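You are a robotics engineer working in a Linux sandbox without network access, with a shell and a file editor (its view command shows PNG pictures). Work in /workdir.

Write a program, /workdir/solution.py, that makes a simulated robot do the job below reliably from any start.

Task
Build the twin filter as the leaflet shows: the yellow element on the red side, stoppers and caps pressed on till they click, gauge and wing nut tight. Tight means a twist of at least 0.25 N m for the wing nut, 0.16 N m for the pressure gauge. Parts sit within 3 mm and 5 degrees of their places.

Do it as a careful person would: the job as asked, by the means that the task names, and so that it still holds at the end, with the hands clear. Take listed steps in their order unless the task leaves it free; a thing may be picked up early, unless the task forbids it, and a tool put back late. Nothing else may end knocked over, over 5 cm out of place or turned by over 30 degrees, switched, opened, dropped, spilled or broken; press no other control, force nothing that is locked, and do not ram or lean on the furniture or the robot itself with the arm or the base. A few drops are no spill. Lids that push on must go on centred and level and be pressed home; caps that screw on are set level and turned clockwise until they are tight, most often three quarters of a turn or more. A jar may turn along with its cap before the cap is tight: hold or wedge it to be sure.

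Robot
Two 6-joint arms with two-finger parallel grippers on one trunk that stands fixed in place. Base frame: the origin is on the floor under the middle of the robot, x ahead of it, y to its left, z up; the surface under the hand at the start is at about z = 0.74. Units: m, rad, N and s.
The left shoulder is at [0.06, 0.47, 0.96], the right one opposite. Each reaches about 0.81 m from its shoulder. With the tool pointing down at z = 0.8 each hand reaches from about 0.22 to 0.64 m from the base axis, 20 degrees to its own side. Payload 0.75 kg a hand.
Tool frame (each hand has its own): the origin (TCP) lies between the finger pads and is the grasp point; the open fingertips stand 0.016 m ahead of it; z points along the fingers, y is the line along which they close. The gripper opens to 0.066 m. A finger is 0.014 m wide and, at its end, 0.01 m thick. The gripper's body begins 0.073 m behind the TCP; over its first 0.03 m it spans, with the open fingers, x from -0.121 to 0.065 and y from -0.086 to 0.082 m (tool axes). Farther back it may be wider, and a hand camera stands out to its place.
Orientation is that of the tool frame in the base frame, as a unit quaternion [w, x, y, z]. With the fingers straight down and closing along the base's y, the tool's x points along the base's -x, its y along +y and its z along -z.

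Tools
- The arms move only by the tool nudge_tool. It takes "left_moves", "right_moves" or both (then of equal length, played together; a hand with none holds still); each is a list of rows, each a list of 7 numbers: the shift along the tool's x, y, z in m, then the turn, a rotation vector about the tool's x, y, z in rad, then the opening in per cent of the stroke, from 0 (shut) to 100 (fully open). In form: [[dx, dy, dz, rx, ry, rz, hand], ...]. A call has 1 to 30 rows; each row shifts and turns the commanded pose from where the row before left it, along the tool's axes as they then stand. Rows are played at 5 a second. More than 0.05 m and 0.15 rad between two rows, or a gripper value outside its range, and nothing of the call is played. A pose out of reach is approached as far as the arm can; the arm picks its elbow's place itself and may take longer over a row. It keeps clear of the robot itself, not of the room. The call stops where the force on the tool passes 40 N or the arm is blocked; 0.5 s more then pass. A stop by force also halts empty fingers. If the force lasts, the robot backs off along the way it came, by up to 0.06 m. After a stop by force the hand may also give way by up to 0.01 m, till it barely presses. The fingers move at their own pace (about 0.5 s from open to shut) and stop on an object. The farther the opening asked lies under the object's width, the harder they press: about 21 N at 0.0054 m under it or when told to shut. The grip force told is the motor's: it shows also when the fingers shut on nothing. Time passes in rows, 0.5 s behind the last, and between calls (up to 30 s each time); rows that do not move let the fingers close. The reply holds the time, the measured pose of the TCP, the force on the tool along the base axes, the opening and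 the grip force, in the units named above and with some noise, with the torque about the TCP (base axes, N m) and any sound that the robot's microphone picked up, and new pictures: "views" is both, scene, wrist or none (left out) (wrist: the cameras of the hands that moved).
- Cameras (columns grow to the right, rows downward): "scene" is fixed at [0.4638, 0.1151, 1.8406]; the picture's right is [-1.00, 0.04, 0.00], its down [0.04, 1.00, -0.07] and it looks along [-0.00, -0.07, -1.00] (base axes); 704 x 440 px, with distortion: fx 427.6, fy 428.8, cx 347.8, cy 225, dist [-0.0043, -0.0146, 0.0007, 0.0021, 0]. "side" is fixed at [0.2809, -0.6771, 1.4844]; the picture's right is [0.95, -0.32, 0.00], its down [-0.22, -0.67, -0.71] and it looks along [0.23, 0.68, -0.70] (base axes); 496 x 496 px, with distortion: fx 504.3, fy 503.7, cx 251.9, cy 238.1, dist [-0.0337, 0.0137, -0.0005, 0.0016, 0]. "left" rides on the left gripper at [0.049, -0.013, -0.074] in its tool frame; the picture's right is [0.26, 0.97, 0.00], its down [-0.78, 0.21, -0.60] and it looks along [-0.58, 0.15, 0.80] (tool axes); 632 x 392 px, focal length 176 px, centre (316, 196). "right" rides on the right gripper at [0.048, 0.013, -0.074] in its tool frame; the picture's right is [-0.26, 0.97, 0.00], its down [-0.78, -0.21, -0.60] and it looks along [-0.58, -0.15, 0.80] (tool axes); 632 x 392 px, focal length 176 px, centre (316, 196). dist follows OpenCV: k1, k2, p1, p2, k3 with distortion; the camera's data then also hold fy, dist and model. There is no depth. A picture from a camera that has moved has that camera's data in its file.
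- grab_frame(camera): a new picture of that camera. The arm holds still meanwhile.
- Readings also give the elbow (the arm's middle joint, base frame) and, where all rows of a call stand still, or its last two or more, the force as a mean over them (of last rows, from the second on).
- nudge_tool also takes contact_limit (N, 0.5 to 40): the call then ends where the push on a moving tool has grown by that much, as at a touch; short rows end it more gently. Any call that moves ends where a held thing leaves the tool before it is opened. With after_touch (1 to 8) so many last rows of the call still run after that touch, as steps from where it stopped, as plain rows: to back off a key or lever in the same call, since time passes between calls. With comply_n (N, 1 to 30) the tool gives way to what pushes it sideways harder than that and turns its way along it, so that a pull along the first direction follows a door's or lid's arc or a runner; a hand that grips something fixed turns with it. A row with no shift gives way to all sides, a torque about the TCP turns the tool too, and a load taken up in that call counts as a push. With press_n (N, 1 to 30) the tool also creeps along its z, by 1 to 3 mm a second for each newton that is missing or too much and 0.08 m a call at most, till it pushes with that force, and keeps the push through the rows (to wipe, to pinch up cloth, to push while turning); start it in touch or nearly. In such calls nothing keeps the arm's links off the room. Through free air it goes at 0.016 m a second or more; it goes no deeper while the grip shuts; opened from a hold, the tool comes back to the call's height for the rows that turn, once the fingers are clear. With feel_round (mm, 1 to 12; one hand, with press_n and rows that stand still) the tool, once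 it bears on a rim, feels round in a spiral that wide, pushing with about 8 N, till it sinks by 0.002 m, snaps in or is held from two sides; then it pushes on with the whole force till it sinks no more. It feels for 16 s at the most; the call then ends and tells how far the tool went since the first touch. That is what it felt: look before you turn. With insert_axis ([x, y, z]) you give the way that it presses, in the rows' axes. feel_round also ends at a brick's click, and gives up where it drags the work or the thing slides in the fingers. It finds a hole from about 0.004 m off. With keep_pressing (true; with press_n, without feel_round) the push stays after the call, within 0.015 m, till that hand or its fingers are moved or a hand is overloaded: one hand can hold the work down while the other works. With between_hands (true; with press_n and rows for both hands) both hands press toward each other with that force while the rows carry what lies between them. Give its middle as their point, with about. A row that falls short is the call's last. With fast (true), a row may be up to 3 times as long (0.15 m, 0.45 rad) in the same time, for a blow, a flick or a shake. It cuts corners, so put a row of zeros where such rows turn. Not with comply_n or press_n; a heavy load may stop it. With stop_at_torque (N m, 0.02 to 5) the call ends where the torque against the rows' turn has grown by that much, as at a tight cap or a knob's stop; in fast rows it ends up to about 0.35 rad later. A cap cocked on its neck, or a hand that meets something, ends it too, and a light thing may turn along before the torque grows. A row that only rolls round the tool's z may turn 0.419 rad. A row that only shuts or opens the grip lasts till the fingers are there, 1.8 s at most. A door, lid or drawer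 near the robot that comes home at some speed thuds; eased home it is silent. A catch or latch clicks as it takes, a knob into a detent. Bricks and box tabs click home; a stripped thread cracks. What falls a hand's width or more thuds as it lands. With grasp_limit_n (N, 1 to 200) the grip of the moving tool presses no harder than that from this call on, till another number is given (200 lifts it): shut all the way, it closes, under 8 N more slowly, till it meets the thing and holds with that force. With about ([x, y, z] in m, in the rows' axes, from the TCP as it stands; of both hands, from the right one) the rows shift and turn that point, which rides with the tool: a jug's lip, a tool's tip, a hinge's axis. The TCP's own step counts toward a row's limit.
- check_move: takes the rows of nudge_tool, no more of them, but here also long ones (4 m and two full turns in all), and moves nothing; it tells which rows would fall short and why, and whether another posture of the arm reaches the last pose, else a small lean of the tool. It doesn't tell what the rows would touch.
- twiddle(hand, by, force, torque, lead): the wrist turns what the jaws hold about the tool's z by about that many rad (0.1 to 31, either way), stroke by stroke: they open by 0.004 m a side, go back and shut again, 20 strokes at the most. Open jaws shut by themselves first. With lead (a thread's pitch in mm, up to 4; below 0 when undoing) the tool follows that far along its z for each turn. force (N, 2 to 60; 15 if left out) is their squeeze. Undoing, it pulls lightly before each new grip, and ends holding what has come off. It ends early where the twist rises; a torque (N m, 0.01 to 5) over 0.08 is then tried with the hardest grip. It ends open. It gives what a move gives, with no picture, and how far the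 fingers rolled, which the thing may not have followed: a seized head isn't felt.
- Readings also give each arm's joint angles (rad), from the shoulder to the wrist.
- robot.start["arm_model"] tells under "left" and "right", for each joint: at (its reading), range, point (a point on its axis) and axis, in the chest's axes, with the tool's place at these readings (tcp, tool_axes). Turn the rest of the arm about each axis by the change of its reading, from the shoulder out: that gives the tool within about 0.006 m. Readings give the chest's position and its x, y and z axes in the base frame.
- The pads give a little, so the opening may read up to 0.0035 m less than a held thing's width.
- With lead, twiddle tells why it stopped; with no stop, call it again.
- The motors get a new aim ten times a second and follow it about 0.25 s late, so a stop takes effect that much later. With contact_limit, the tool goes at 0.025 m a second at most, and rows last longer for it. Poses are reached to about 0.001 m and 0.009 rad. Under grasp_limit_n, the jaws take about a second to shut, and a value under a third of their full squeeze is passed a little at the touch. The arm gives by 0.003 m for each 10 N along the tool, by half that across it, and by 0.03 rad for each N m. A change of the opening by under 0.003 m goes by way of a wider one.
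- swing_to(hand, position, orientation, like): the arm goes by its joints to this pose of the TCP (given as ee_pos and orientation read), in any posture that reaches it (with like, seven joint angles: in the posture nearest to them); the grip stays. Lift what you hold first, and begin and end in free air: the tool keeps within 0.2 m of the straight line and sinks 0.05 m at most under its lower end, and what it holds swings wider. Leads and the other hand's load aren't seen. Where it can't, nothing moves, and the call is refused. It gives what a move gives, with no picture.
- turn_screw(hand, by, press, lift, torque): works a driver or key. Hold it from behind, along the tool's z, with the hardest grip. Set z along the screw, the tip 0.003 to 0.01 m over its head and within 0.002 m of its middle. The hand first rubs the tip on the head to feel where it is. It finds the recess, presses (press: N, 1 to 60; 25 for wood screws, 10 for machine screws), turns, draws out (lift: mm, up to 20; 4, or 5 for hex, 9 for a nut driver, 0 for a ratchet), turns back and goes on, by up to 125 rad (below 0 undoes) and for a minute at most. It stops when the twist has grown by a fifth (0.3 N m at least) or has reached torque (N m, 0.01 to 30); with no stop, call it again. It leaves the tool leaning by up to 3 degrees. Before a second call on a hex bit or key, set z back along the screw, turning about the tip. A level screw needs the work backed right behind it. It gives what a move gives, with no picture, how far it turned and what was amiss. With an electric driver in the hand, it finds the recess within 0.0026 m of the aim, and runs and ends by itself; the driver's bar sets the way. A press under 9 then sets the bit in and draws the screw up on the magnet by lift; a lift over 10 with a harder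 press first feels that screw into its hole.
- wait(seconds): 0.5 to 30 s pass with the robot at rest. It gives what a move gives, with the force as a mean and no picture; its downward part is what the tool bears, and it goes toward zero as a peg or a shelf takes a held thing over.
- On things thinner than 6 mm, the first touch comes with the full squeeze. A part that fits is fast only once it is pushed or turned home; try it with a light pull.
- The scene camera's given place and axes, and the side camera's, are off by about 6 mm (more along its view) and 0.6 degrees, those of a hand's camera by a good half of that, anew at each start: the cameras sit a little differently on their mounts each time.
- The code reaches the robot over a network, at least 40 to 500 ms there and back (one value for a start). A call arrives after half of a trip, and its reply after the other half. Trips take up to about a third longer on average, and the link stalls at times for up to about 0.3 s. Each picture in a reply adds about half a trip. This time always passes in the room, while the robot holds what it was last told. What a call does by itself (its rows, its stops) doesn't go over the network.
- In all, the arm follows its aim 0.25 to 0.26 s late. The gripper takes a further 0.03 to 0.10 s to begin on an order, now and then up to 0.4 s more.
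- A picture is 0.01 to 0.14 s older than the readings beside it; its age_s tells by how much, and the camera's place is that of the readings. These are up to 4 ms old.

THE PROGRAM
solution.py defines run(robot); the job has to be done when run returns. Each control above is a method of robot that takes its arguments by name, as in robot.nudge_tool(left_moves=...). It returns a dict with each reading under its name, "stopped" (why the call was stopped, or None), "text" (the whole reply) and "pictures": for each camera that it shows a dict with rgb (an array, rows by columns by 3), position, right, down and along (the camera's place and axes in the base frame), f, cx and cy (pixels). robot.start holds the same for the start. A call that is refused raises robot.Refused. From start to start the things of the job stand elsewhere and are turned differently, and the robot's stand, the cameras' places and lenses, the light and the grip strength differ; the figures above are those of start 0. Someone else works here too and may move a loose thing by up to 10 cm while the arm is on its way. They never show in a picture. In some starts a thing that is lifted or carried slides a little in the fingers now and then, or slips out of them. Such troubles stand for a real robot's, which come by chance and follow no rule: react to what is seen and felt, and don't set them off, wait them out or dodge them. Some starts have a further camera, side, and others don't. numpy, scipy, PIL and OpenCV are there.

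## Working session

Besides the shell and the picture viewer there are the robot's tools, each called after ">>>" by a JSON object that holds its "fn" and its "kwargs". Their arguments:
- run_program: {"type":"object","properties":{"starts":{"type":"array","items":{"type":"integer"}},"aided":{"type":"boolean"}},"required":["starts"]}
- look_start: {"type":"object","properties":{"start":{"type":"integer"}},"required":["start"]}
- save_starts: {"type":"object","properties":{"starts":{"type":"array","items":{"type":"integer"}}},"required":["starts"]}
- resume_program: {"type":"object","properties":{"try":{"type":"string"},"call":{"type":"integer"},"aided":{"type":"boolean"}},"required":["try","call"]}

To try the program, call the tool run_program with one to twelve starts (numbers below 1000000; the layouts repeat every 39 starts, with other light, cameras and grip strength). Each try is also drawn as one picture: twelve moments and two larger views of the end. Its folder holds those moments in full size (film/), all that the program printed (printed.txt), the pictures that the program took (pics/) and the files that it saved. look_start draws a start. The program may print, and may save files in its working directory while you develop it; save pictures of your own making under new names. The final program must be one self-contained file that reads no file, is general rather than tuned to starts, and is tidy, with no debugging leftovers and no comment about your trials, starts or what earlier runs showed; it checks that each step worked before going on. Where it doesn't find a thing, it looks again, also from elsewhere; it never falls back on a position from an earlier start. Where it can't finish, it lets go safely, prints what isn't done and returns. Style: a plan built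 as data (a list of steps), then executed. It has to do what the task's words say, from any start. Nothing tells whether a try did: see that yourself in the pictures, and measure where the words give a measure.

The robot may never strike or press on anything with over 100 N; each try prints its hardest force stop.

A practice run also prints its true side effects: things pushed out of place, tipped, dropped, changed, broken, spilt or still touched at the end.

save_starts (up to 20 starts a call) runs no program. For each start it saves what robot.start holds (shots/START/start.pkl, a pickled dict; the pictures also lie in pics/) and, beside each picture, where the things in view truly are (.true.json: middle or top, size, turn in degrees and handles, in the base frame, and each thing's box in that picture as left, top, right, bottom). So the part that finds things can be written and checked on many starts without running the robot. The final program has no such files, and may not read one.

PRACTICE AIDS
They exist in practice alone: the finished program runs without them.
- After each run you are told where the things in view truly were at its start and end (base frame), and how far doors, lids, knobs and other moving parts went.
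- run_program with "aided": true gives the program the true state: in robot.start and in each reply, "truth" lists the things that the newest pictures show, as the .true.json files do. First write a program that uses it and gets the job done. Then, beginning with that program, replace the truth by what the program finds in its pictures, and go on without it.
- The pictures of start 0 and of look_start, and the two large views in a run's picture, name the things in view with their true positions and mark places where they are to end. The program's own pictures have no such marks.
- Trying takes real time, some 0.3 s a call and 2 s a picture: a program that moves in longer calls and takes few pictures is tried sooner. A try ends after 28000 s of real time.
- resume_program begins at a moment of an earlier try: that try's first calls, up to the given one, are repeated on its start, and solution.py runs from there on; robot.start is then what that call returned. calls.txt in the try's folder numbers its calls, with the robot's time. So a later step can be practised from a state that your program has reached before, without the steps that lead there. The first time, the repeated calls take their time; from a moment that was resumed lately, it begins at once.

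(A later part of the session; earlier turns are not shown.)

```bash
cd /workdir; cat src/d_fitting.py src/e_parts.py
```

```text
from c_arm import *  #dev


# ---------------------------------------------------------------- pictures and edge fitting

class Picture:
    """One camera picture, made a plain pinhole view, with its edge maps."""

    BINS = 8

    def __init__(self, data):
        self.rgb = np.ascontiguousarray(data["rgb"])
        self.focal = np.array([data["f"], data.get("fy", data["f"])], float)
        self.centre = np.array([data["cx"], data["cy"]], float) - 0.5
        if "dist" in data:
            matrix = np.array([[self.focal[0], 0, self.centre[0]], [0, self.focal[1], self.centre[1]], [0, 0, 1]])
            self.rgb = cv2.undistort(self.rgb, matrix, np.array(data["dist"], float))
        axes = np.array([data["right"], data["down"], data["along"]], float).T
        self.pose = frame(data["position"], Rotation.from_matrix(axes).as_matrix())
        self.height, self.width = self.rgb.shape[:2]
        self.blind = np.zeros((self.height, self.width), bool)
        self.tones = self.to_tones(self.rgb)
        self.maps = {}

    @staticmethod
    def to_tones(rgb):
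        """Brightness and two colour differences, scaled so that like steps count alike."""
        red, green, blue = np.moveaxis(np.sqrt(rgb.astype(np.float32) + 12) * 16, -1, 0)
        tones = np.dstack([(red + green + blue) / 3, (red - green) * 0.8, (red + green - 2 * blue) * 0.4])
        return cv2.GaussianBlur(tones, (0, 0), 0.6)

    def pixels(self, local):
        """Pixels of points given in the camera's own frame."""
        return local[..., :2] / local[..., 2:].clip(5 * MM) * self.focal + self.centre

    def project(self, points):
        return self.pixels(apply(inverse(self.pose), points))

    def rays(self, pixels):
        flat = (np.asarray(pixels, float) - self.centre) / self.focal
        return np.concatenate([flat, np.ones(flat.shape[:-1] + (1,))], -1) @ self.pose[:3, :3].T

    def on_level(self, pixels, z):
        rays = self.rays(pixels)
        return self.pose[:3, 3] + rays * (z - self.pose[2, 3]) / rays[..., 2:].clip(None, -1e-3)

    def shows(self, pixels, margin=3):
        column, row = np.round(pixels).astype(int).T
        inside = (column >= margin) & (column < self.width - margin) & (row >= margin) & (row < self.height - margin)
        return inside & ~self.blind[row.clip(0, self.height - 1), column.clip(0, self.width - 1)]

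    def sample(self, maps, pixels, layers):
        """The maps' values at the pixels, each from its own layer."""
        column = (pixels[..., 0] + 0.5).astype(int).clip(0, self.width - 1)
        row = (pixels[..., 1] + 0.5).astype(int).clip(0, self.height - 1)
        return maps[layers, row, column]

    def direction(self, normals):
        return np.round(np.arctan2(normals[:, 1], normals[:, 0]) / math.pi * self.BINS).astype(int) % self.BINS

    def edge_map(self, slack):
        """For each edge direction, how well an edge within slack pixels agrees with it."""
        if not self.maps:
            gx, gy = (cv2.Sobel(self.tones, cv2.CV_32F, *order, scale=1 / 8) for order in ((1, 0), (0, 1)))
            xx, yy, xy = (gx * gx).sum(2), (gy * gy).sum(2), (gx * gy).sum(2)
            power = np.hypot(xx - yy, 2 * xy)
            local = cv2.blur(power, (7, 7))
            strength = power / (power + 0.7 * local + 9) * ~self.blind
            self.maps[0] = np.array([
                strength * (((xx - yy) * math.cos(a) + 2 * xy * math.sin(a)) / (power + 1e-6)).clip(0) ** 3
                for a in np.arange(self.BINS) * 2 * math.pi / self.BINS], np.float32)
        if slack not in self.maps:
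            kernel = cv2.getStructuringElement(cv2.MORPH_ELLIPSE, (2 * slack + 1,) * 2)
            wide = np.array([cv2.GaussianBlur(cv2.dilate(m, kernel), (0, 0), 0.6 * slack) for m in self.maps[0]])
            self.maps[slack] = wide - 0.5 * np.array([cv2.blur(m, (25, 25)) for m in wide])
        return self.maps[slack]

    def edge_peaks(self, pixels, normals, span):
        """Offsets and weights of the edges that cross each normal within span pixels."""
        steps = np.arange(-span - 1, span + 1.01, 0.5)
        line = pixels[:, None] + steps[:, None] * normals[:, None]
        across = normals[:, None, ::-1] * (1, -1)
        profile = sum(cv2.remap(self.tones, (line + side * across).astype(np.float32), None, cv2.INTER_LINEAR,
                                borderMode=cv2.BORDER_REPLICATE) for side in (-1, 0, 1)) / 3
        slope = np.linalg.norm(profile[:, 2:] - profile[:, :-2], axis=2)
        before, here, after = slope[:, :-2], slope[:, 1:-1], slope[:, 2:]
        bend = (2 * here - before - after).clip(1e-6)
        offsets = steps[2:-2] + 0.25 * ((after - before) / bend).clip(-1, 1)
        weights = here ** 2 / (here ** 2 + 25 + 0.1 * slope.max(1, keepdims=True) ** 2)
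        weights = weights * ((here > before) & (here >= after))
        best = np.argsort(-weights, axis=1)[:, :4]
        return np.take_along_axis(offsets, best, 1), np.take_along_axis(weights, best, 1)


@dataclass
class Fit:
    """A fitted pose, its covariance, the share of edge points found and how many were in view."""
    pose: np.ndarray
    cov: np.ndarray
    score: float
    count: int
    surprise: float = 0.0

    def merit(self):
        return (self.score - 0.3) * math.sqrt(self.count) - 0.03 * self.surprise


def visible_edges(picture, shape, pose, others=()):
    """The shape's edge points (turned, about its origin) in sight, with their pixels and normals."""
    eye = picture.pose[:3, 3]
    local_eye = apply(inverse(pose), eye)
    points, tangents = shape.edges(local_eye)
    to_camera = inverse(picture.pose) @ pose
    seen = apply(to_camera, points)
    pixels = picture.pixels(seen)
    keep = np.flatnonzero((seen[:, 2] > 0.015) & picture.shows(pixels))
    keep = keep[~shape.hides(points[keep], local_eye)]
    for other, other_pose in others:
        back = inverse(other_pose)
        keep = keep[~other.hides(apply(back @ pose, points[keep]), apply(back, eye), 1.0 * MM)]
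    flow = picture.pixels(apply(to_camera, points[keep] + tangents[keep] * MM)) - pixels[keep]
    normals = flow[:, ::-1] * (1, -1) / np.linalg.norm(flow, axis=1, keepdims=True).clip(1e-9)
    return points[keep] @ pose[:3, :3].T, pixels[keep], normals, keep


def pixel_rates(picture, pose, arms):
    """How the pixels of points at arms from the pose's origin move with a twist: (n, 2, 6)."""
    axes = picture.pose[:3, :3]
    local = (arms + pose[:3, 3] - picture.pose[:3, 3]) @ axes
    depth = local[:, 2, None, None]
    shift = (axes.T[:2] - (local[:, :2, None] / depth) * axes.T[2]) / depth * picture.focal[:, None]
    return np.concatenate([shift, np.cross(arms[:, None], shift)], 2)


def refine(pictures, shape, pose, prior, cov, others=(), blurs=(2.5, 1.5, 0.9, 0.6)):
    """Pulls the shape's edges onto the pictures' edges, held by a prior pose with covariance."""
    stiffness = np.linalg.inv(cov)
    firmness, score, count = stiffness, 0.0, 0
    for blur in blurs:
        rows, offsets, weights = [], [], []
        for picture in pictures:
            arms, pixels, normals, _ = visible_edges(picture, shape, pose, others)
            if len(arms):
                rows.append(np.einsum("ni,nij->nj", normals, pixel_rates(picture, pose, arms)))
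                peaks = picture.edge_peaks(pixels, normals, math.ceil(2 * blur + 1))
                offsets.append(peaks[0])
                weights.append(peaks[1])
        if sum(map(len, rows)) < 8:
            return Fit(pose, cov, 0.0, 0)
        rows, offsets, weights = np.vstack(rows), np.vstack(offsets), np.vstack(weights)
        count, twist, pull = len(rows), np.zeros(6), offset(pose, prior)
        trust = min(1.0, math.sqrt(60 / count)) / max(blur, 0.8) ** 2
        for _ in range(4):
            match = weights * np.exp(-0.5 * ((offsets - (rows @ twist)[:, None]) / blur) ** 2)
            share = match / (match.sum(1, keepdims=True) + 0.2)
            firmness = stiffness + trust * (rows.T * share.sum(1)) @ rows
            twist = np.linalg.solve(firmness, trust * rows.T @ (share * offsets).sum(1) + stiffness @ pull)
        score = float((weights * np.exp(-0.5 * (offsets - (rows @ twist)[:, None]) ** 2 / 0.8)).max(1).mean())
        pose = nudged(pose, twist)
    error = offset(prior, pose)
    return Fit(pose, np.linalg.inv(firmness), score, count, float(error @ stiffness @ error))


def likely_poses(picture, shape, prior, cov, others=(), keep=4, tries=1500):
    """Tries many poses around the prior against the edge maps; gives the best that differ."""
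    arms, _, normals, _ = visible_edges(picture, shape, prior, others)
    if len(arms) < 8:
        return [prior]
    rng = np.random.default_rng(len(arms))
    chosen = rng.permutation(len(arms))[:160]
    arms, bins = arms[chosen], picture.direction(normals[chosen])
    root, axes = np.linalg.cholesky(cov), picture.pose[:3, :3]
    origin = prior[:3, 3] - picture.pose[:3, 3]

    def rate(draws, slack):
        twists = draws @ root.T
        turns = Rotation.from_rotvec(twists[:, 3:]).as_matrix()
        local = arms @ (turns.transpose(0, 2, 1) @ axes) + ((origin + twists[:, :3]) @ axes)[:, None]
        pixels = picture.pixels(local)
        return picture.sample(picture.edge_map(slack), pixels, bins).mean(1) - 0.003 * (draws ** 2).sum(1), pixels

    rates = pixel_rates(picture, prior, arms) @ root
    gains, ways = np.linalg.eigh(np.einsum("nij,nik->jk", rates, rates) / len(arms))
    draws = np.vstack([np.zeros(6), rng.normal(size=(tries, 6))])
    for slack, jitter in ((3, 2.5), (3, 1.5), (1, 0.8)):
        best = draws[np.argsort(-rate(draws, slack)[0])[:40]]
        steps = np.minimum(0.5, jitter / np.sqrt(gains.clip(1e-9))) / 1.5
        draws = np.vstack([best, np.repeat(best, 12, 0) + (rng.normal(size=(len(best) * 12, 6)) * steps) @ ways.T])
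    scores, pixels = rate(draws, 1)
    found = []
    for index in np.argsort(-scores)[:200]:
        if all(np.abs(pixels[index] - pixels[other]).mean() > 1.5 for other in found):
            found.append(index)
            if len(found) == keep:
                break
    return [nudged(prior, root @ draws[index]) for index in found]


def locate(picture, shape, prior, cov, others=(), keep=3, tries=1500):
    """The best fit of the shape near the prior pose."""
    starts = likely_poses(picture, shape, prior, cov, others, keep, tries)
    return max((refine([picture], shape, start, prior, cov, others) for start in starts), key=Fit.merit)


def scan(picture, shape, area, keep=6, period=2 * math.pi):
    """Finds a large upright thing on the table anywhere in the area (x0, x1, y0, y1)."""
    spots = np.mgrid[area[0]:area[1]:0.012, area[2]:area[3]:0.012, TABLE:TABLE + 1].reshape(3, -1).T
    edges, axes, best = picture.edge_map(3), picture.pose[:3, :3], []
    local = ((spots - picture.pose[:3, 3]) @ axes).astype(np.float32)
    for yaw in np.arange(0, period, 0.012 / shape.reach):
        arms, _, normals, _ = visible_edges(picture, shape, frame(spots.mean(0), rot_z(yaw)))
        chosen = np.linspace(0, len(arms) - 1, min(len(arms), 90)).astype(int)
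        pixels = picture.pixels(local[:, None] + (arms[chosen] @ axes).astype(np.float32))
        scores = picture.sample(edges, pixels, picture.direction(normals[chosen])).mean(1)
        best += [(scores[index], frame(spots[index], rot_z(yaw))) for index in np.argsort(-scores)[:2]]
    poses = []
    for _, pose in sorted(best, key=lambda entry: -entry[0]):
        apart = [offset(pose, other) for other in poses]
        if len(poses) < keep and all(norm(twist[:3]) + shape.reach * norm(twist[3:]) > 0.03 for twist in apart):
            poses.append(pose)
    fits = [locate(picture, shape, pose, spread((8, 8, 10), (0.6, 0.6, 3)), keep=2, tries=500) for pose in poses]
    return max(fits, key=Fit.merit)
from d_fitting import *  #dev


# ---------------------------------------------------------------- the things of the job

def base_shape():
    rounds = [(0, 17.8, 3.6, 0, 29.8, 184.4), (0, -36, 11.6, 5.6, 29.8, 41.3)]
    marks = [[(x, -55.7, z) for x, z in ((-44.8, 11.9), (44.8, 11.9), (44.8, 24.2), (-44.8, 24.2), (-44.8, 11.9))]]
    rim = [(0, 70), (69.4, 70), (69.4, 61.2), (76.8, 61.2), (76.8, 70), (111.7, 70), (122, 59.7), (122, 45.7),
           (113.2, 45.7), (113.2, 38.3), (122, 38.3), (122, 0)]
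    for side in (-1, 1):
        rounds += [(58 * side, 17.8, *sizes) for sizes in ((20.7, 0, 29.8, 43.7), (18, 0, 46, 46), (7, 0, 46, 65.7))]
        rounds += [(82 * side, -36, *sizes) for sizes in ((15.7, 0, 29.8, 32.2), (7.05, 0, 32.2, 43.9), (5.5, 4, 46.3, 46.3))]
        marks += [[(x * side, y * half, 8) for x, y in rim] for half in (-1, 1)]
    plate = [(x, y, z) for x, y in box(-122, 122, -70, 70, 10.3) for z in (0, 7.6)]
    return Shape(rounds, [(box(-104.5, 104.5, -55.7, 51.8), 9.8, 29.8)], marks, [plate])


@lru_cache(None)
def finger_shape(half_mm):
    """Both fingers, as they hide things from the hand's camera."""
    blade = [(8, 0, 16), (-1, 0, 16), (8, 2, 16), (-1, 2, 16), (19, 5, -37), (19, 23, -37), (-23, 6, -50),
             (-23, 25, -50), (19, 7, -58), (19, 25, -58), (-21, 7, -58), (-21, 25, -58)]
    knuckle = [(x, y, z) for x, z in ((19, -36), (27, -41), (30, -49), (27, -56), (19, -58)) for y in (5.5, 25)]
    root = [(x, y, z) for x in (-20, 20) for y in (7, 25) for z in (-58, -73)]
    lumps = [[(x, side * (half_mm + y), z) for x, y, z in lump] for lump in (blade, knuckle, root) for side in (-1, 1)]
    return Shape(marks=[[(8, half_mm, 16), (-1, half_mm, 16)]], lumps=lumps)


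def circle(radius, z, x=0.0):
    angles = np.linspace(0, 2 * math.pi, max(12, int(1.5 * radius)) + 1)
    return [(x + radius * math.cos(angle), radius * math.sin(angle), z) for angle in angles]


def turned(*pieces, bands=(), pitch=2.0):
    """A round part from its pieces (radius, bore, bottom, top) and the bands (radius, z) round it."""
    return Shape([(0, 0, *piece) for piece in pieces], marks=[circle(*band) for band in bands], pitch=pitch)


def nut_shape():
    wing = [(8, 2.9), (13.1, 4.4), (23.6, 14.2), (23.8, 23.8), (19.2, 27), (11.1, 21.9), (7.6, 13)]
    marks = [[(side * x, y, z) for x, z in wing] for side in (-1, 1) for y in (-2.45, 2.45)]
    marks += [[(side * x, y, z) for y in (-2.45, 2.45)] for side in (-1, 1) for x, z in wing[2:6]]
    lumps = [[(side * x, y, z) for x, z in wing for y in (-2.45, 2.45)] for side in (-1, 1)]
    return Shape([(0, 0, 8.7, 4.4, 0.7, 12.9)], marks=marks, lumps=lumps, pitch=1.5)


def yoke_shape():
    holes = [circle(radius, z, x) for x, radius in ((-58.1, 5.85), (0, 4.75), (58.1, 5.85)) for z in (0.4, 11.6)]
    return Shape(slabs=[(box(-75, 75, -12.9, 12.9), 0.4, 11.6)], marks=holes, pitch=2.0)


@dataclass(frozen=True)
class Grip:
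    """A way to hold a part: its width there and how low the fingertips reach on it, in mm."""
    width: float
    tips: float
    along: float = 0.0
    azimuth: float = 0.0
    cost: float = 0.0


@dataclass(frozen=True, eq=False)
class Kind:
    """A sort of part. Its origin lies under its middle as it stands; sizes are in mm."""
    name: str
    shape: Shape
    height: float
    grips: tuple
    count: int = 1
    round: bool = True
    reversible: bool = False


BASE = base_shape()
CAP_SHAPE = turned((11.87, 0, 0.7, 17.2), pitch=1.5)
ELEMENT_SHAPE = turned((16.7, 7.6, 0.5, 74.9), bands=((16.7, 5.5), (16.7, 70.4)))
ELEMENT_GRIPS = (Grip(34, 53), Grip(34, 35, cost=0.6))

GAUGE = Kind("pressure gauge", turned((4.75, 0, 0.8, 8.9), (7.7, 0, 8.9, 17.6), (20, 0, 17.6, 33.7), (17.84, 0, 35, 35)),
             35, (Grip(40, 20),))
RED_CAP = Kind("red port cap", CAP_SHAPE, 18, (Grip(24, 4.5),))
BLUE_CAP = Kind("blue port cap", CAP_SHAPE, 18, (Grip(24, 4.5),))
RING = Kind("seal ring", turned((26.75, 21.8, 0.8, 4.6)), 5, (Grip(54, 0.6),), count=2, reversible=True)
YELLOW_ELEMENT = Kind("yellow filter element", ELEMENT_SHAPE, 75, ELEMENT_GRIPS)
WHITE_ELEMENT = Kind("white filter element", ELEMENT_SHAPE, 75, ELEMENT_GRIPS)
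STOPPER = Kind("green stopper", turned((7.1, 0, 1, 10.5), (15.96, 0, 10.5, 13.5), (7.64, 0, 13.5, 26.5), pitch=1.5),
               27, (Grip(16, 15.5), Grip(32, 6, cost=2)), count=2)
TUBE = Kind("polished tube", turned((24.8, 22.2, 1.2, 114.9), bands=((25.45, 23.3), (25.45, 81.8)), pitch=2.5),
            115, (Grip(50, 92), Grip(50, 60, cost=0.6)), count=2)
LID = Kind("tube lid", turned((21.35, 0, 2.5, 8.6), (26.25, 0, 8.6, 20.2), (4.7, 0, 20.2, 28.7)),
           30, (Grip(53, 8.5),), count=2)
YOKE = Kind("blue yoke", yoke_shape(), 12, (Grip(26, 1.5), Grip(26, 1.5, 18, cost=0.7), Grip(26, 1.5, -18, cost=0.7)),
            round=False, reversible=True)
NUT = Kind("wing nut", nut_shape(), 27, (Grip(48, 14, azimuth=math.pi / 2), Grip(18, 2.5, cost=0.3)), round=False)
KINDS = (YOKE, RED_CAP, BLUE_CAP, YELLOW_ELEMENT, WHITE_ELEMENT, LID, GAUGE, STOPPER, TUBE, RING, NUT)


@dataclass(eq=False)
class Part:
    """One part as it is known: loose on the table, or fitted, with its pose on the base."""
    kind: Kind
    pose: np.ndarray
    on_base: np.ndarray = None

    @property
    def middle(self):
        return apply(self.pose, self.kind.shape.middle)


@dataclass(frozen=True)
class Step:
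    """One step of the leaflet: a part, where its origin goes on the base (mm) and how it is put on.

    mouth is how far above that place the part first meets its seat, clear from how far above it is
    brought down; onto names the kind of part that it sits on, where that is not the base.
    """
    name: str
    kind: Kind
    place: tuple
    way: str
    mouth: float
    clear: float = 0.0
    onto: Kind = None
    twist: float = 0.0


SEATS = (("red", -58), ("blue", 58))
PLAN = [
    Step("screw in the pressure gauge", GAUGE, (0, -36, 32.3), "screw", 9, twist=0.16),
    Step("press the red cap on the red port", RED_CAP, (-82, -36, 32.2), "press", 14),
    Step("press the blue cap on the blue port", BLUE_CAP, (82, -36, 32.2), "press", 14),
    *[Step(f"lay a seal ring on the {side} side", RING, (x, 17.8, 29.8), "lay", 16, clear=39) for side, x in SEATS],
    Step("set the yellow element on the red side", YELLOW_ELEMENT, (-58, 17.8, 46), "lay", 22.5),
    Step("set the white element on the blue side", WHITE_ELEMENT, (58, 17.8, 46), "lay", 22.5),
    Step("press a stopper into the yellow element", STOPPER, (-58, 17.8, 111), "press", 10, onto=YELLOW_ELEMENT),
    Step("press a stopper into the white element", STOPPER, (58, 17.8, 111), "press", 10, onto=WHITE_ELEMENT),
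    *[Step(f"set a tube on the {side} side", TUBE, (x, 17.8, 34.8), "lay", 11, clear=103) for side, x in SEATS],
    *[Step(f"put a lid on the {side} side", LID, (x, 17.8, 141.8), "lay", 8, onto=TUBE) for side, x in SEATS],
    Step("lay the yoke over the rod and the lids", YOKE, (0, 17.8, 161.8), "lay", 22.6),
    Step("screw on the wing nut", NUT, (0, 17.8, 173.8), "screw", 10.6, twist=0.25),
]
```

```bash
cd /workdir; cat src/f_space.py src/g_calibration.py src/h_grasps.py; cat dev/rig.py dev/view.py dev/common.py; cat solution.py; cat tmp/feas.py
```

```text
from e_parts import *  #dev


# ---------------------------------------------------------------- free space

PLATFORM = Shape(slabs=[(box(-400, 185, -610, 610), 770, 836)], pitch=200)
FINGER_BALLS = ((13.8, 2.0, 2.2, 1.5, 6.5), (9, 3.1, 2.8, 0, 7.2), (4, 4.4, 3.5, -1, 7.6), (-2, 5.9, 4.4, -2, 8),
                (-9, 7.5, 5.5, -3.5, 8.5), (-18, 9.7, 7.2, -5.5, 9), (-29, 12.4, 9, -8, 10), (-41, 15, 11, -11, 17),
                (-52, 15.5, 12, -12, 19), (-64, 16, 13, -11, 11))
FINGER_COUNT = 6 * len(FINGER_BALLS)
JOINT_SWEEP = np.array([0.6, 0.6, 0.5, 0.25, 0.3, 0.2])


@lru_cache(None)
def hand_balls(side, opening_mm):
    """The hand as balls (x, y, z, radius) in the tool frame, those of the fingers first."""
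    balls = [(x, sign * (opening_mm / 2 + y), z, radius) for z, y, radius, x0, x1 in FINGER_BALLS
             for x in np.linspace(x0, x1, 3) for sign in (-1, 1)]
    balls += [(x, y, -88, 21) for x in (-7, 7) for y in range(-72, 73, 24)]
    balls += [(x, y, -88, 21) for x in (-16, 16) for y in (-14, 14)]
    lens = -13 if side == "left" else 13
    balls += [(53, lens, -82, 21), (35, lens, -92, 18), (-50, 0, -117, 24), (-93, 0, -125, 40)]
    balls += [(-3, 0, -122, 37), (0, 0, -160, 37), (0, 0, -200, 40)]
    return np.array(balls, float) * MM


def to_segment(points, start, end):
    """Distances of points (n, m, 3) from segments (n, 3)."""
    way, apart = (end - start)[:, None], points - start[:, None]
    share = ((apart * way).sum(2) / (way * way).sum(2)).clip(0, 1)
    return np.linalg.norm(apart - share[..., None] * way, axis=2)


class Space:
    """What the arm has to keep clear of: the table, the robot itself and the given bodies."""

    FAR = 0.04

    def __init__(self, arm, other, bodies):
        self.arm, self.other = arm, other.linkage.links(other.joints[None])
        self.bodies = [(shape, inverse(pose), apply(pose, shape.middle)) for shape, pose in bodies]
        self.bodies.append((PLATFORM, np.eye(4), PLATFORM.middle))

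    def clearance(self, joints, opening, load=None):
        """The least gap for each joint vector; load is what the hand holds, as balls in the tool frame."""
        balls = hand_balls(self.arm.side, round(opening / MM))
        balls = balls if load is None else np.vstack([load, balls])
        elbow, wrist, tool, _ = self.arm.linkage.links(joints)
        shoulder = np.broadcast_to(self.arm.linkage.shoulder, elbow.shape)
        hand = balls[:, :3] @ tool[:, :3, :3].transpose(0, 2, 1) + tool[:, None, :3, 3]
        outer, sizes = hand[:, :-3], balls[:-3, 3]
        limbs = ((elbow, wrist, 0.022), (shoulder, elbow, 0.04), (shoulder - UP * 0.12, shoulder, 0.075))
        gaps = 3 * np.min([(to_segment(outer, start, end) - sizes - radius).min(1) for start, end, radius in limbs], 0)
        forearm = wrist[:, None] + np.linspace(0.15, 1, 6)[:, None] * (elbow - wrist)[:, None]
        points, radii = np.concatenate([hand, forearm], 1), np.r_[balls[:, 3], [0.042] * 6]
        for start, end, radius in ((self.other[0], self.other[1], 0.06), (self.other[1], self.other[2][:, :3, 3], 0.14)):
            gaps = np.minimum(gaps, (to_segment(points[:, -13:], start, end) - radii[-13:] - radius).min(1))
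        each = (points[..., 2] - TABLE - radii).clip(None, self.FAR).ravel()
        flat, radii = points.reshape(-1, 3), np.tile(radii, len(points))
        squares = (flat * flat).sum(1)
        for shape, back, middle in self.bodies:
            near = np.flatnonzero(squares - 2 * flat @ middle + middle @ middle < (shape.reach + radii + each) ** 2)
            if len(near):
                each[near] = np.minimum(each[near], shape.distance(apply(back, flat[near])) - radii[near])
        return np.minimum(gaps, each.reshape(len(points), -1).min(1))

    @staticmethod
    def between(start, end, pitch):
        """Joint waypoints after start up to end, about pitch apart at the hand."""
        count = math.ceil(max(norm((end - start) * JOINT_SWEEP) / pitch, 1e-6))
        return start + (end - start) * np.arange(1, count + 1)[:, None] / count

    def route(self, goal, opening, load=None):
        """Joint waypoints from where the arm stands to the goal, round whatever is in the way."""
        start, rng = self.arm.joints, np.random.default_rng(0)
        stops = []
        for pose in self.arm.linkage.forward(np.array([start, goal])):
            ways = [UP * 0.04, UP * 0.1, UP * 0.18, -0.05 * pose[:3, 2], UP * 0.05 - 0.1 * pose[:3, 2]]
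            ways += list(UP * 0.1 + rng.normal(size=(6, 3)) * 0.05)
            stops += [self.arm.solve(shifted(pose, way)) for way in ways]
        for share in np.tile((0.0, 0.5, 1.0), 8):
            stops.append(start + share * (goal - start) - (0, rng.uniform(0, 0.9), 0, 0, 0, 0)
                         + rng.normal(size=6) * (0.1, 0.05, 0.3, 0.2, 0.3, 0.3))
        stops = np.array(stops)
        stops = stops[self.arm.room(stops) > 0]
        gaps = self.clearance(stops, opening, load)
        for margin in (0.022, 0.012, 0.005):
            path = self.search(np.vstack([start, goal, stops[gaps > margin / 2]]), opening, load, margin)
            if path is not None:
                return path
        raise Trouble(f"the {self.arm.side} arm finds no free way")

    def search(self, stops, opening, load, margin):
        """The shortest chain of stops from the first to the second that keeps the margin."""
        ends = self.arm.linkage.forward(stops[:2])[:, :3, 3]
        least = self.clearance(stops[:2], opening, load) - 1.5 * MM

        def free(path):
            away = np.linalg.norm(self.arm.linkage.forward(path)[:, None, :3, 3] - ends, axis=2)
            needed = (least + away * margin / 0.12).min(1).clip(None, margin)
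            return all((self.clearance(path[part], opening, load) >= needed[part]).all()
                       for part in (slice(None, None, 4), slice(None)))

        costs, checked = np.linalg.norm((stops[:, None] - stops) * JOINT_SWEEP, axis=2) + 0.05, set()
        for _ in range(80):
            total, towards_goal = dijkstra(costs, indices=1, return_predecessors=True)
            if not np.isfinite(total[0]):
                break
            order = [0]
            while order[-1] != 1:
                order.append(towards_goal[order[-1]])
            legs = list(zip(order, order[1:]))
            for a, b in legs:
                if (a, b) not in checked and not free(self.between(stops[a], stops[b], 0.012)):
                    costs[a, b] = costs[b, a] = np.inf
                    break
                checked.add((a, b))
            else:
                return np.vstack([self.between(stops[a], stops[b], 0.04) for a, b in legs])
        return None
from f_space import *  #dev


# ---------------------------------------------------------------- calibration

class Calibration:
    """Finds how each arm and its camera truly sit, from pictures of the base in many postures.

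    The unknowns are, for each arm, six joint offsets, the twist of the camera's mount and that of
    the arm's root; then the base's x, y and yaw.
    """

    def __init__(self, arms, base):
        self.arms, self.first = list(arms), base
        self.mounts = [arm.mount for arm in self.arms]
        each = np.r_[[2 * DEG] * 6, np.sqrt(np.r_[np.diag(spread(3.3, 0.3)), np.diag(spread((4, 4, 0.6), 0.35))])]
        self.firmness = np.diag(np.r_[each, each, 15 * MM, 15 * MM, 1.5 * DEG] ** -2.0)
        self.values, self.cov, self.views = np.zeros(39), np.linalg.inv(self.firmness), []

    @property
    def base(self):
        x, y, yaw = self.values[36:]
        return nudged(self.first, np.array([x, y, 0, 0, 0, yaw]))

    def rates(self, arm, joints):
        """How the seen base moves from the true one with the unknowns, and the scatter of a view."""
        tool, base = arm.linkage.forward(joints), self.base[:3, 3]
        from_tool, rows, at = lever(base - tool[:3, 3]), np.zeros((6, 39)), 18 * self.arms.index(arm)
        rows[:, at:at + 18] = np.hstack([from_tool @ arm.linkage.jacobian(joints),
                                         lever(base - apply(tool, arm.mount[:3, 3])) @ np.kron(np.eye(2), tool[:3, :3]),
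                                         lever(base - arm.linkage.shoulder)])
        rows[[0, 1, 5], [36, 37, 38]] = -1
        return rows, from_tool @ spread(0.45, 0.1) @ from_tool.T

    def doubt(self, arm):
        """The covariance of the base's pose as this arm's camera should see it now."""
        rows, scatter = self.rates(arm, arm.joints)
        return rows @ self.cov @ rows.T + scatter

    def gain(self, arm, joints):
        """How much a view from these joints would teach."""
        rows, scatter = self.rates(arm, joints)
        distance = norm(apply(arm.linkage.forward(joints), arm.mount[:3, 3]) - self.base[:3, 3])
        scatter = scatter + spread(2 * distance, 0.4 * distance)
        return np.linalg.slogdet(scatter + rows @ self.cov @ rows.T)[1] - np.linalg.slogdet(scatter)[1]

    def add(self, arm, fit):
        self.views.append((arm, arm.read, inverse(arm.pose @ arm.mount) @ fit.pose, fit.cov / 2))
        for turn in range(5):
            firmness, pull = self.firmness.copy(), -self.firmness @ self.values
            for seer, read, seen, cov in self.views:
                rows, scatter = self.rates(seer, read + seer.offsets)
                miss = offset(seer.linkage.forward(read + seer.offsets) @ seer.mount @ seen, self.base)
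                weight = np.linalg.inv(cov + scatter)
                weight = weight / max(1.0, miss @ weight @ miss / 15) if turn > 1 else weight
                firmness += rows.T @ weight @ rows
                pull += rows.T @ weight @ miss
            self.cov = np.linalg.inv(firmness)
            self.values += self.cov @ pull
            for each, mount, (offsets, camera, root) in zip(self.arms, self.mounts, self.values[:36].reshape(2, 3, 6)):
                each.offsets, each.mount = offsets.copy(), nudged(mount, camera)
                each.linkage = Linkage(nudged(each.nominal.root, root))
from g_calibration import *  #dev


# ---------------------------------------------------------------- choosing grasps

PAD = np.array([3.7, 0.0, 10.6]) * MM
TIP_CORNERS = np.array([[-4.2, 0, 5.2], [4.8, 0, 5.2]]) * MM
LEANS = np.arange(-180, 180, 10) * DEG
AZIMUTHS = np.arange(0, 360, 15) * DEG
GAPE = 13 * MM


@lru_cache(None)
def grasp_table(kind):
    """Tool poses in the part's frame, by grip, lean and azimuth, and each grip's width and cost."""
    table = []
    for grip in kind.grips:
        azimuths = AZIMUTHS if kind.round else grip.azimuth + np.array([0, math.pi])
        axes = pointing(azimuths, LEANS[:, None])
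        below = (-axes[..., 2, :] @ TIP_CORNERS.T).max(-1).clip(4.2 * MM)
        pads = turns(2, azimuths)[..., 0] * grip.along * MM + (grip.tips * MM + below)[..., None] * UP
        table.append(frames(pads - axes @ PAD, axes))
    return np.array(table)


def levelled(kind, pose):
    """The same resting part, right way up if it is reversible, its y level if it is round."""
    if kind.reversible and pose[2, 2] < 0:
        pose = pose @ frame(UP * kind.height * MM, np.diag([1.0, -1, -1]))
    if kind.round and tilt(pose) > 1 * DEG:
        pose = pose @ frame(axes=rot_z(heading(pose[2, :2])))
    return pose


def load_balls(kind, held):
    """A held part as balls in the tool frame."""
    points = kind.shape.points
    return np.c_[apply(held, points[::max(1, len(points) // 50)]), np.full(len(points[::max(1, len(points) // 50)]), 3 * MM)]


def rate_stands(space, tools, opening, way, rises):
    """What it costs to have the tool at each pose and at these distances from it along the way.

    Poses out of reach or in collision cost infinitely much; tight or awkward ones cost more.
    """
    arm, shape = space.arm, tools.shape[:-2]
    tools, costs = tools.reshape(-1, 4, 4), np.full(int(np.prod(shape)), np.inf)
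    ways = np.broadcast_to(way, shape + (3,)).reshape(-1, 3)
    poses = np.repeat(tools[None], len(rises) + 1, 0)
    poses[1:, :, :3, 3] += np.array(rises)[:, None, None] * ways
    joints = arm.solve(poses)
    room = arm.room(joints).min(0)
    good = np.flatnonzero((room > 0) & (tools[:, 2, 2] < 0.05) & (np.abs(np.diff(joints, axis=0)).max((0, 2)) < 1))
    if len(good):
        good = good[space.clearance(joints[0, good], opening) > -0.2 * MM]
    if len(good):
        gaps = space.clearance(joints[1:, good].reshape(-1, 6), opening).reshape(len(rises), -1).min(0)
        end = joints[0, good]
        awkward = (0.6 * np.arccos(-tools[good, 2, 2]) + 0.25 * end[:, 3] ** 2 + 0.03 * end[:, 5] ** 2
                   + 1.5 * np.exp(-room[good] / 0.12) + 1.5 * np.exp(-(end[:, 4] - JOINT_LOW[4]) / 0.2))
        costs[good] = np.where(gaps > 1.2 * MM, awkward + 8 * np.exp(-gaps / (2.2 * MM)), np.inf)
    return costs.reshape(shape)


def rate_picks(space, kind, pose):
    """The cost of each grasp of the table on a part that rests at this pose."""
    return np.array([grip.cost + rate_stands(space, pose @ tools, min(STROKE, grip.width * MM + GAPE), UP,
                                             (5 * MM, 15 * MM, 35 * MM))
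                     for grip, tools in zip(kind.grips, grasp_table(kind))])


def rate_placings(space, step, seat, hand_in_part, width):
    """Tool poses that hold the part on its seat, by how it is turned, and their costs."""
    spins = np.array([0, math.pi]) if step.kind is YOKE else AZIMUTHS
    tools = seat @ frames(np.zeros(3), turns(2, spins)) @ hand_in_part[..., None, :, :]
    top = (max(step.mouth, step.clear) + 12) * MM
    rises = np.linspace(5 * MM, top, math.ceil(top / 0.03) + 1)
    return tools, rate_stands(space, tools, min(STROKE, width + 8 * MM), UP, rises)
"""development rig: logging proxy + minimal cell"""
import sys; sys.path[:0]=['/workdir/dev','/workdir/src']
import os
os.environ.setdefault('OPENBLAS_NUM_THREADS','1')
from g_calibration import *
import pickle,time
np.set_printoptions(precision=2,suppress=True,linewidth=200)
def tw(x): return np.r_[x[:3]*1e3,x[3:]/DEG]
class Proxy:
    def __init__(s,robot):
        s._r=robot;s.start=robot.start;s.Refused=robot.Refused;s.n=0;s.f=open('log.pkl','wb');s.t=open('log.txt','w');s.ctx=lambda:{};s.truth=robot.start.get('truth');s.now=0
        s._dump('start',{},robot.start)
    def _dump(s,name,k,r):
        r=dict(r)
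        if 'pictures' in r: r['pictures']={c:{**{a:b for a,b in p.items() if a!='rgb'},'png':cv2.imencode('.png',np.ascontiguousarray(p['rgb'][:,:,::-1]))[1]} for c,p in r['pictures'].items()}
        pickle.dump(dict(n=s.n,call=name,args=k,reply=r,ctx=s.ctx()),s.f);s.f.flush()
    def say(s,*a):
        print(f'[{s.n} {s.now:.0f}s]',*a,file=s.t,flush=True)
    def __getattr__(s,name):
        fn=getattr(s._r,name)
        def call(**k):
            r=fn(**k);s.n+=1;s.now=r.get('t',s.now)
            if r.get('truth'): s.truth=r['truth']
            s._dump(name,k,r)
            ex=[l for l in r['text'].split('\n') if not l.startswith(('left_','right_','chest','t:','stops so far','truth')) and 'joints allow' not in l and name!='grab_frame']
            if ex: s.say('TEXT',[e[:200] for e in ex])
            return r
        return call
def readlog(run):
    out=[]
    with open(f'/workdir/runs/{run}/log.pkl','rb') as f:
        while True:
            try: out.append(pickle.load(f))
            except (EOFError,pickle.UnpicklingError): return out
def unpack(p): return {**p,'rgb':cv2.imdecode(p['png'],1)[:,:,::-1].copy()}
def truth_pose(t): return frame([t['centre'][0],t['centre'][1],t['foot_top_z'][0]],rot_z(t['yaw']*DEG))
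PARK=np.array([0.6,-0.6,1.9,0,1.75,0])
class Cell0:
    def __init__(s,robot):
        s.robot=Proxy(robot);s.say=s.robot.say;s.arms={h:Arm(s.robot,h) for h in SIDES};s.bodies=[];s.tag=''
        s.robot.ctx=lambda:dict(tag=s.tag,**{h:dict(read=a.read,off=a.offsets,mount=a.mount,root=a.linkage.root,cmd=a.command,sense=a.sense,op=a.opening) for h,a in s.arms.items()})
    def other(s,arm): return [a for a in s.arms.values() if a is not arm][0]
    def space(s,arm,skip=()): return Space(arm,s.other(arm),[b for b in s.bodies if not any(b is k for k in skip)])
    def go(s,arm,q,load=None): arm.follow(s.space(arm).route(q,max(arm.opening,arm.jaws),load))
    def park(s,arm): s.go(arm,PARK*(1 if arm.side=='left' else -1,1,1,1,1,1))
    def look(s,arm):
        pic=Picture(s.robot.grab_frame(camera=arm.side)['pictures'][arm.side]);pic.pose=arm.pose@arm.mount
        return pic,[(finger_shape(round(arm.opening*500)),arm.pose)]
    def startup(s,n=7):
        for a in s.arms.values():
            q=PARK*(1 if a.side=='left' else -1,1,1,1,1,1);a.follow(s.space(a).between(a.joints,q,.04))
        s.tag='fixed';pic=Picture(s.robot.grab_frame(camera='scene')['pictures']['scene'])
        if 'side' in s.robot.start['pictures']: s.robot.grab_frame(camera='side')
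        f=scan(pic,BASE,(.24,.66,-.36,.36));base=frame([*f.pose[:2,3],TABLE],rot_z(heading(f.pose[:3,0])));del pic
        s.say('base',f.score,tw(offset(base,f.pose)))
        cal=s.cal=Calibration(s.arms.values(),base);rng=np.random.default_rng(0)
        roof=(Shape(slabs=[(box(150,900,-900,900),700,935),(box(660,900,-900,900),700,1150)],pitch=300),np.eye(4));s.bodies=[roof]
        s.tag='cal'
        for arm in s.arms.values():
            N=1500;sh=arm.linkage.shoulder
            P=np.c_[base[:2,3]+rng.uniform(-.3,.3,(N,2)),rng.uniform(.97,1.06,N)]
            R=pointing(rng.uniform(-np.pi,np.pi,N),rng.uniform(0,55*DEG,N))@turns(2,rng.uniform(-np.pi,np.pi,N))
            Q=arm.solve(frames(P,R));Q=Q[(arm.room(Q)>.1)&(np.abs(Q[:,3])<1.3)];Q=Q[s.space(arm).clearance(Q,STROKE)>.02]
            ok=[]
            key=apply(base,np.array([(x,y,25) for x in(-100,0,100) for y in(-50,50)])*MM)
            for q in Q:
                T=arm.linkage.forward(q);C=T@arm.mount;L=apply(inverse(C),key)
                ok.append((L[:,2]>.05).all() and (np.abs(L[:,:2]/L[:,2:])<(1.5,.95)).all() and finger_shape(33).hides(apply(inverse(T),key),arm.mount[:3,3]).sum()<=1)
            Q=Q[ok];s.say(arm.side,len(Q),'views')
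            for i in range(n):
                g=np.array([cal.gain(arm,q)+(rng.uniform(0,3) if i>5 else 0)-0.6*np.abs(q-arm.joints).max() for q in Q]);j=g.argmax();q=Q[j];Q=np.delete(Q,j,0)
                s.go(arm,q);miss=(arm.joints-q)*1e3;pic,ot=s.look(arm);cov=cal.doubt(arm)*1.5+spread(2,.4)
                f=locate(pic,BASE,cal.base,cov,ot,tries=4000 if i<3 else 800);f=refine([pic],BASE,f.pose,f.pose,spread(20,5),ot,(0.9,0.6))
                e=tw(offset(cal.base,f.pose))
                if f.score>.42: cal.add(arm,f)
                s.say(arm.side,'gain %.1f'%g[j],'score %.2f %d'%(f.score,f.count),'err',e,'miss',miss.round())
            s.park(arm)
            s.say(arm.side,'off',arm.offsets/DEG,'mount',tw(cal.values[18*cal.arms.index(arm)+6:][:6]),'root',tw(cal.values[18*cal.arms.index(arm)+12:][:6]))
        s.base=cal.base
        if s.robot.start.get('truth'): s.say('base vs truth',tw(offset(truth_pose(s.robot.start['truth'][0]),s.base)))
        s.robot.ctx0=None
def recal(run,nviews=99):
    """offline calibration from a log; the world is tied to the true base pose"""
    L=readlog(run)
    class R: start=L[0]['reply']
    arms={h:Arm(R,h) for h in SIDES};B=truth_pose(R.start['truth'][0]);cal=Calibration(arms.values(),B)
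    cal.firmness[36:,36:]=np.diag([.3*MM,.3*MM,.3*DEG])**2;cal.firmness[36:,36:]=np.linalg.inv(cal.firmness[36:,36:]);cal.cov=np.linalg.inv(cal.firmness);cnt={h:0 for h in SIDES}
    for e in L:
        if e['call']=='grab_frame' and e['ctx']['tag']=='cal':
            h=e['args']['camera'];a=arms[h];a.read=e['ctx'][h]['read'];pic,ot=view_of(e,a)
            f=locate(pic,BASE,cal.base,cal.doubt(a)*1.5+spread(2,.4),ot,tries=3000 if cnt[h]<3 else 500);f=refine([pic],BASE,f.pose,f.pose,spread(20,5),ot,(0.9,0.6))
            if f.score>.5 and cnt[h]<nviews: cal.add(a,f)
            else: print(h,tw(offset(cal.base,f.pose)))
            cnt[h]+=1
    return L,arms,cal
def view_of(e,a):
    c=e['ctx'][a.side];T=a.linkage.forward(c['read']+a.offsets);pic=Picture(unpack(e['reply']['pictures'][a.side]));pic.pose=T@a.mount
    return pic,[(finger_shape(round(c['op']*500)),T)]
import cv2,numpy as np,pickle
def mont(ims,cols,path='/workdir/tmp/c.png',s=1,labels=None):
    H=max(i.shape[0] for i in ims);W=max(i.shape[1] for i in ims);out=[]
    for k,i in enumerate(ims):
        if i.ndim==2: i=np.dstack([i]*3)
        i=np.pad(np.clip(i,0,255).astype(np.uint8),((0,H-i.shape[0]),(0,W-i.shape[1]),(0,0)))
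        i=np.ascontiguousarray(cv2.resize(i,None,fx=s,fy=s,interpolation=cv2.INTER_CUBIC if s>1 else cv2.INTER_AREA))
        if labels is not None: cv2.putText(i,str(labels[k]),(3,14),0,.5,(255,0,255),1)
        out.append(i)
    while len(out)%cols: out.append(out[0]*0)
    cv2.imwrite(path,np.vstack([np.hstack(out[r:r+cols]) for r in range(0,len(out),cols)])[:,:,::-1])
def load(run): return pickle.load(open(f'/workdir/runs/{run}/log.pkl','rb'))
def proj(P,X):
    d=X-P['position'];z=d@P['along']
    return np.stack([P['cx']+P['f']*(d@P['right'])/z,P['cy']+P.get('fy',P['f'])*(d@P['down'])/z],-1)
def rect(P,o,ex,ey,xr,yr,s=3,grid=10):
    xs=np.arange(xr[0],xr[1],1/s);ys=np.arange(yr[0],yr[1],1/s)
    uv=proj(P,o+xs[None,:,None]*1e-3*ex+ys[:,None,None]*1e-3*ey).astype(np.float32)
    im=cv2.remap(P['rgb'],uv[...,0],uv[...,1],cv2.INTER_CUBIC);im=(255*(im/255.)**.6).astype(np.uint8)
    for x in range(-300,300,grid):
        for y in range(-300,300,grid):
            cv2.circle(im,(int((x-xr[0])*s),int((y-yr[0])*s)),1 if x%50 or y%50 else 2,(255,0,0) if x and y else (0,255,255),-1)
    return im
def overlay(pic,items,s=3,box=None,others=()):
    from d_fitting import visible_edges
    im=cv2.resize(pic.rgb,None,fx=s,fy=s,interpolation=cv2.INTER_CUBIC);allp=[]
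    for k,(sh,T) in enumerate(items):
        _,px,_,_=visible_edges(pic,sh,T,others);allp.append(px)
        for u in px: cv2.circle(im,(int((u[0]+.5)*s*4),int((u[1]+.5)*s*4)),4,[(255,0,255),(0,255,255),(255,128,0)][k%3],-1,cv2.LINE_AA,2)
    if box=='auto':
        p=np.vstack(allp)
        box=(max(0,int(p[:,0].min()-10)),max(0,int(p[:,1].min()-10)),int(p[:,0].max()+10),int(p[:,1].max()+10)) if len(p) else None
    return im if box is None else im[int(box[1]*s):int(box[3]*s),int(box[0]*s):int(box[2]*s)]
import sys; sys.path[:0]=['/workdir/dev','/workdir/src']
from view import *
from ba import *
import x0
np.set_printoptions(precision=2,suppress=True,linewidth=170)
MO={h:frame([.0486,s*.013,-.074],Rotation.from_matrix(np.array([[-.256*s,.9667,0],[-.7757,-.2056*s,-.5966],[-.5768,-.1527*s,.8025]]).T).as_matrix()) for h,s in (('left',-1),('right',1))}
@lru_cache(None)
def hand(half):
    lumps=[];marks=[]
    for s in (-1,1):
        f=lambda L:[(x,s*(half+y),z) for x,y,z in L]
        lumps+=[f([(8,0,16),(-1,0,16),(8,2,16),(-1,2,16),(19,5,-37),(19,23,-37),(-23,6,-50),(-23,25,-50),(19,7,-58),(19,25,-58),(-21,7,-58),(-21,25,-58)]),
          f([(x,y,z) for x,z in [(19,-36),(27,-41),(30,-49),(27,-56),(20,-58),(19,-58)] for y in (5.5,25)]),
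          f([(x,y,z) for x in(-20,20) for y in (7,25) for z in(-58,-73)])]
        marks+=[f([(8,0,16),(-1,0,16)])]
    return Shape(marks=marks,lumps=lumps)
def tool(r,h): p,R=x0.fk(h,x0.joints(r,h));return frame(p,R)
def wrist(r,h,mount=None):
    pic=Picture(r['pictures'][h]);T=tool(r,h);pic.pose=T@(MO[h] if mount is None else mount)
    return pic,T,[(hand(round(r[h+'_opening']*500)),T)]
def tw(x): return np.r_[x[:3]*1e3,x[3:]/DEG]
def truth_pose(t):
    return frame([t['centre'][0],t['centre'][1],t['foot_top_z'][0]],rot_z(t['yaw']*DEG))
import sys; sys.path.insert(0,'/workdir/dev')
from rig import *
def run(robot):
    c=Cell0(robot);c.startup(16)
    T=robot.start['truth'];B=[]
    for t in T[1:]:
        sx,sy,sz=np.array(t['size'])*1e3;h=(t['foot_top_z'][1]-t['foot_top_z'][0])*1e3
        B.append((Shape(slabs=[(box(-sx/2,sx/2,-sy/2,sy/2),0,h)],pitch=20),truth_pose(t)))
    c.bodies=B+[(BASE,c.base),(Shape(slabs=[(box(150,900,-900,900),700,750),(box(745,900,-900,900),700,1150)],pitch=300),np.eye(4))]
    rng=np.random.default_rng(1)
    for arm in c.arms.values():
        for t in T[1:]:
            p=np.array(t['centre'])
            if (p[1]>0)!=(arm.side=='left'): continue
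            c.tag=t['name'];N=3000
            R=pointing(rng.uniform(-np.pi,np.pi,N),rng.uniform(0,75*DEG,N))@turns(2,rng.uniform(-np.pi,np.pi,N))
            d=max(t['size'])*.35+rng.uniform(.085,.115,N)
            C=arm.mount;P=p-R@C[:3,3]-(R@(C[:3,:3]@unit([0,-.25,1])))*d[:,None]
            Q=arm.solve(frames(P,R));k=(arm.room(Q)>.05)&(np.abs(Q[:,3])<1.5);Q=Q[k];R=R[k]
            k=c.space(arm).clearance(Q,STROKE)>.008;Q=Q[k];R=R[k]
            if not len(Q): c.say('no view',t['name']);continue
            el=np.degrees(np.arccos(-(R@(C[:3,:3]@unit([0,-.25,1])))[:,2]))
            for want in (15,50,80):
                j=np.argmin(np.abs(el-want)+8*np.abs(Q-arm.joints).max(1))
                try: c.go(arm,Q[j])
                except Trouble as e: c.say(e);continue
                m=tw(offset(arm.linkage.forward(Q[j]),arm.pose));n=c.robot.n
                m2=arm.settle(arm.linkage.forward(Q[j])) if want==51 else 0
                c.say(t['name'],'el %.0f'%el[j],'miss',m,'settled %.1f in %d'%(m2*1e3,c.robot.n-n));c.look(arm)
        try: c.park(arm)
        except Trouble as e: c.say(e)
import sys,json; sys.path[:0]=['dev']
from rig import *
from h_grasps import *
K={k.name:k for k in KINDS}
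for n in range(39):
    s=pickle.load(open(f'shots/{n}/start.pkl','rb'));T=json.load(open(f'shots/{n}/pics/000_scene.true.json'))['things']
    class R: start=s
    arms=[Arm(R,h) for h in SIDES]
    for a,sg in zip(arms,(1,-1)): a.read=PARK*(sg,1,1,1,1,1)
    B=truth_pose(T[0]);parts=[Part(K[t['name']],truth_pose(t)) for t in T[1:]];out=[];t0=time.time()
    for st in PLAN:
        seat=B@frame(np.array(st.place)*MM);best=None
        cands=[p for p in parts if p.kind is st.kind and p.on_base is None]
        if not cands: out.append('?');continue
        res=[]
        for a,o in (arms,arms[::-1]):
            S=Space(a,o,[(BASE,B)]+[(p.kind.shape,p.pose) for p in parts])
            pl=np.array([rate_placings(S,st,seat,tb[:,0],g.width*MM)[1].min(-1) for g,tb in zip(st.kind.grips,grasp_table(st.kind))])
            for p in cands:
                pk=rate_picks(S,st.kind,p.pose).min(-1);c=pk+pl;i=np.unravel_index(c.argmin(),c.shape);res.append((c[i],a.side,p,LEANS[i[1]]/DEG,pk.min(),pl.min()))
        c,side,p,lean,_,_=min(res,key=lambda r:r[0])
        if np.isfinite(c): out.append(f'{side[0]}{lean:.0f}'+('*' if c>6 else ''))
        else:
            p=min(res,key=lambda r:r[4])[2];out.append('[%s %.1f %.1f]'%(st.kind.name.split()[-1],min(r[4] for r in res),min(r[5] for r in res)))
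        p.pose=seat;p.on_base=seat
    print(n,' '.join(out),'%.0fs'%(time.time()-t0),flush=True)
```

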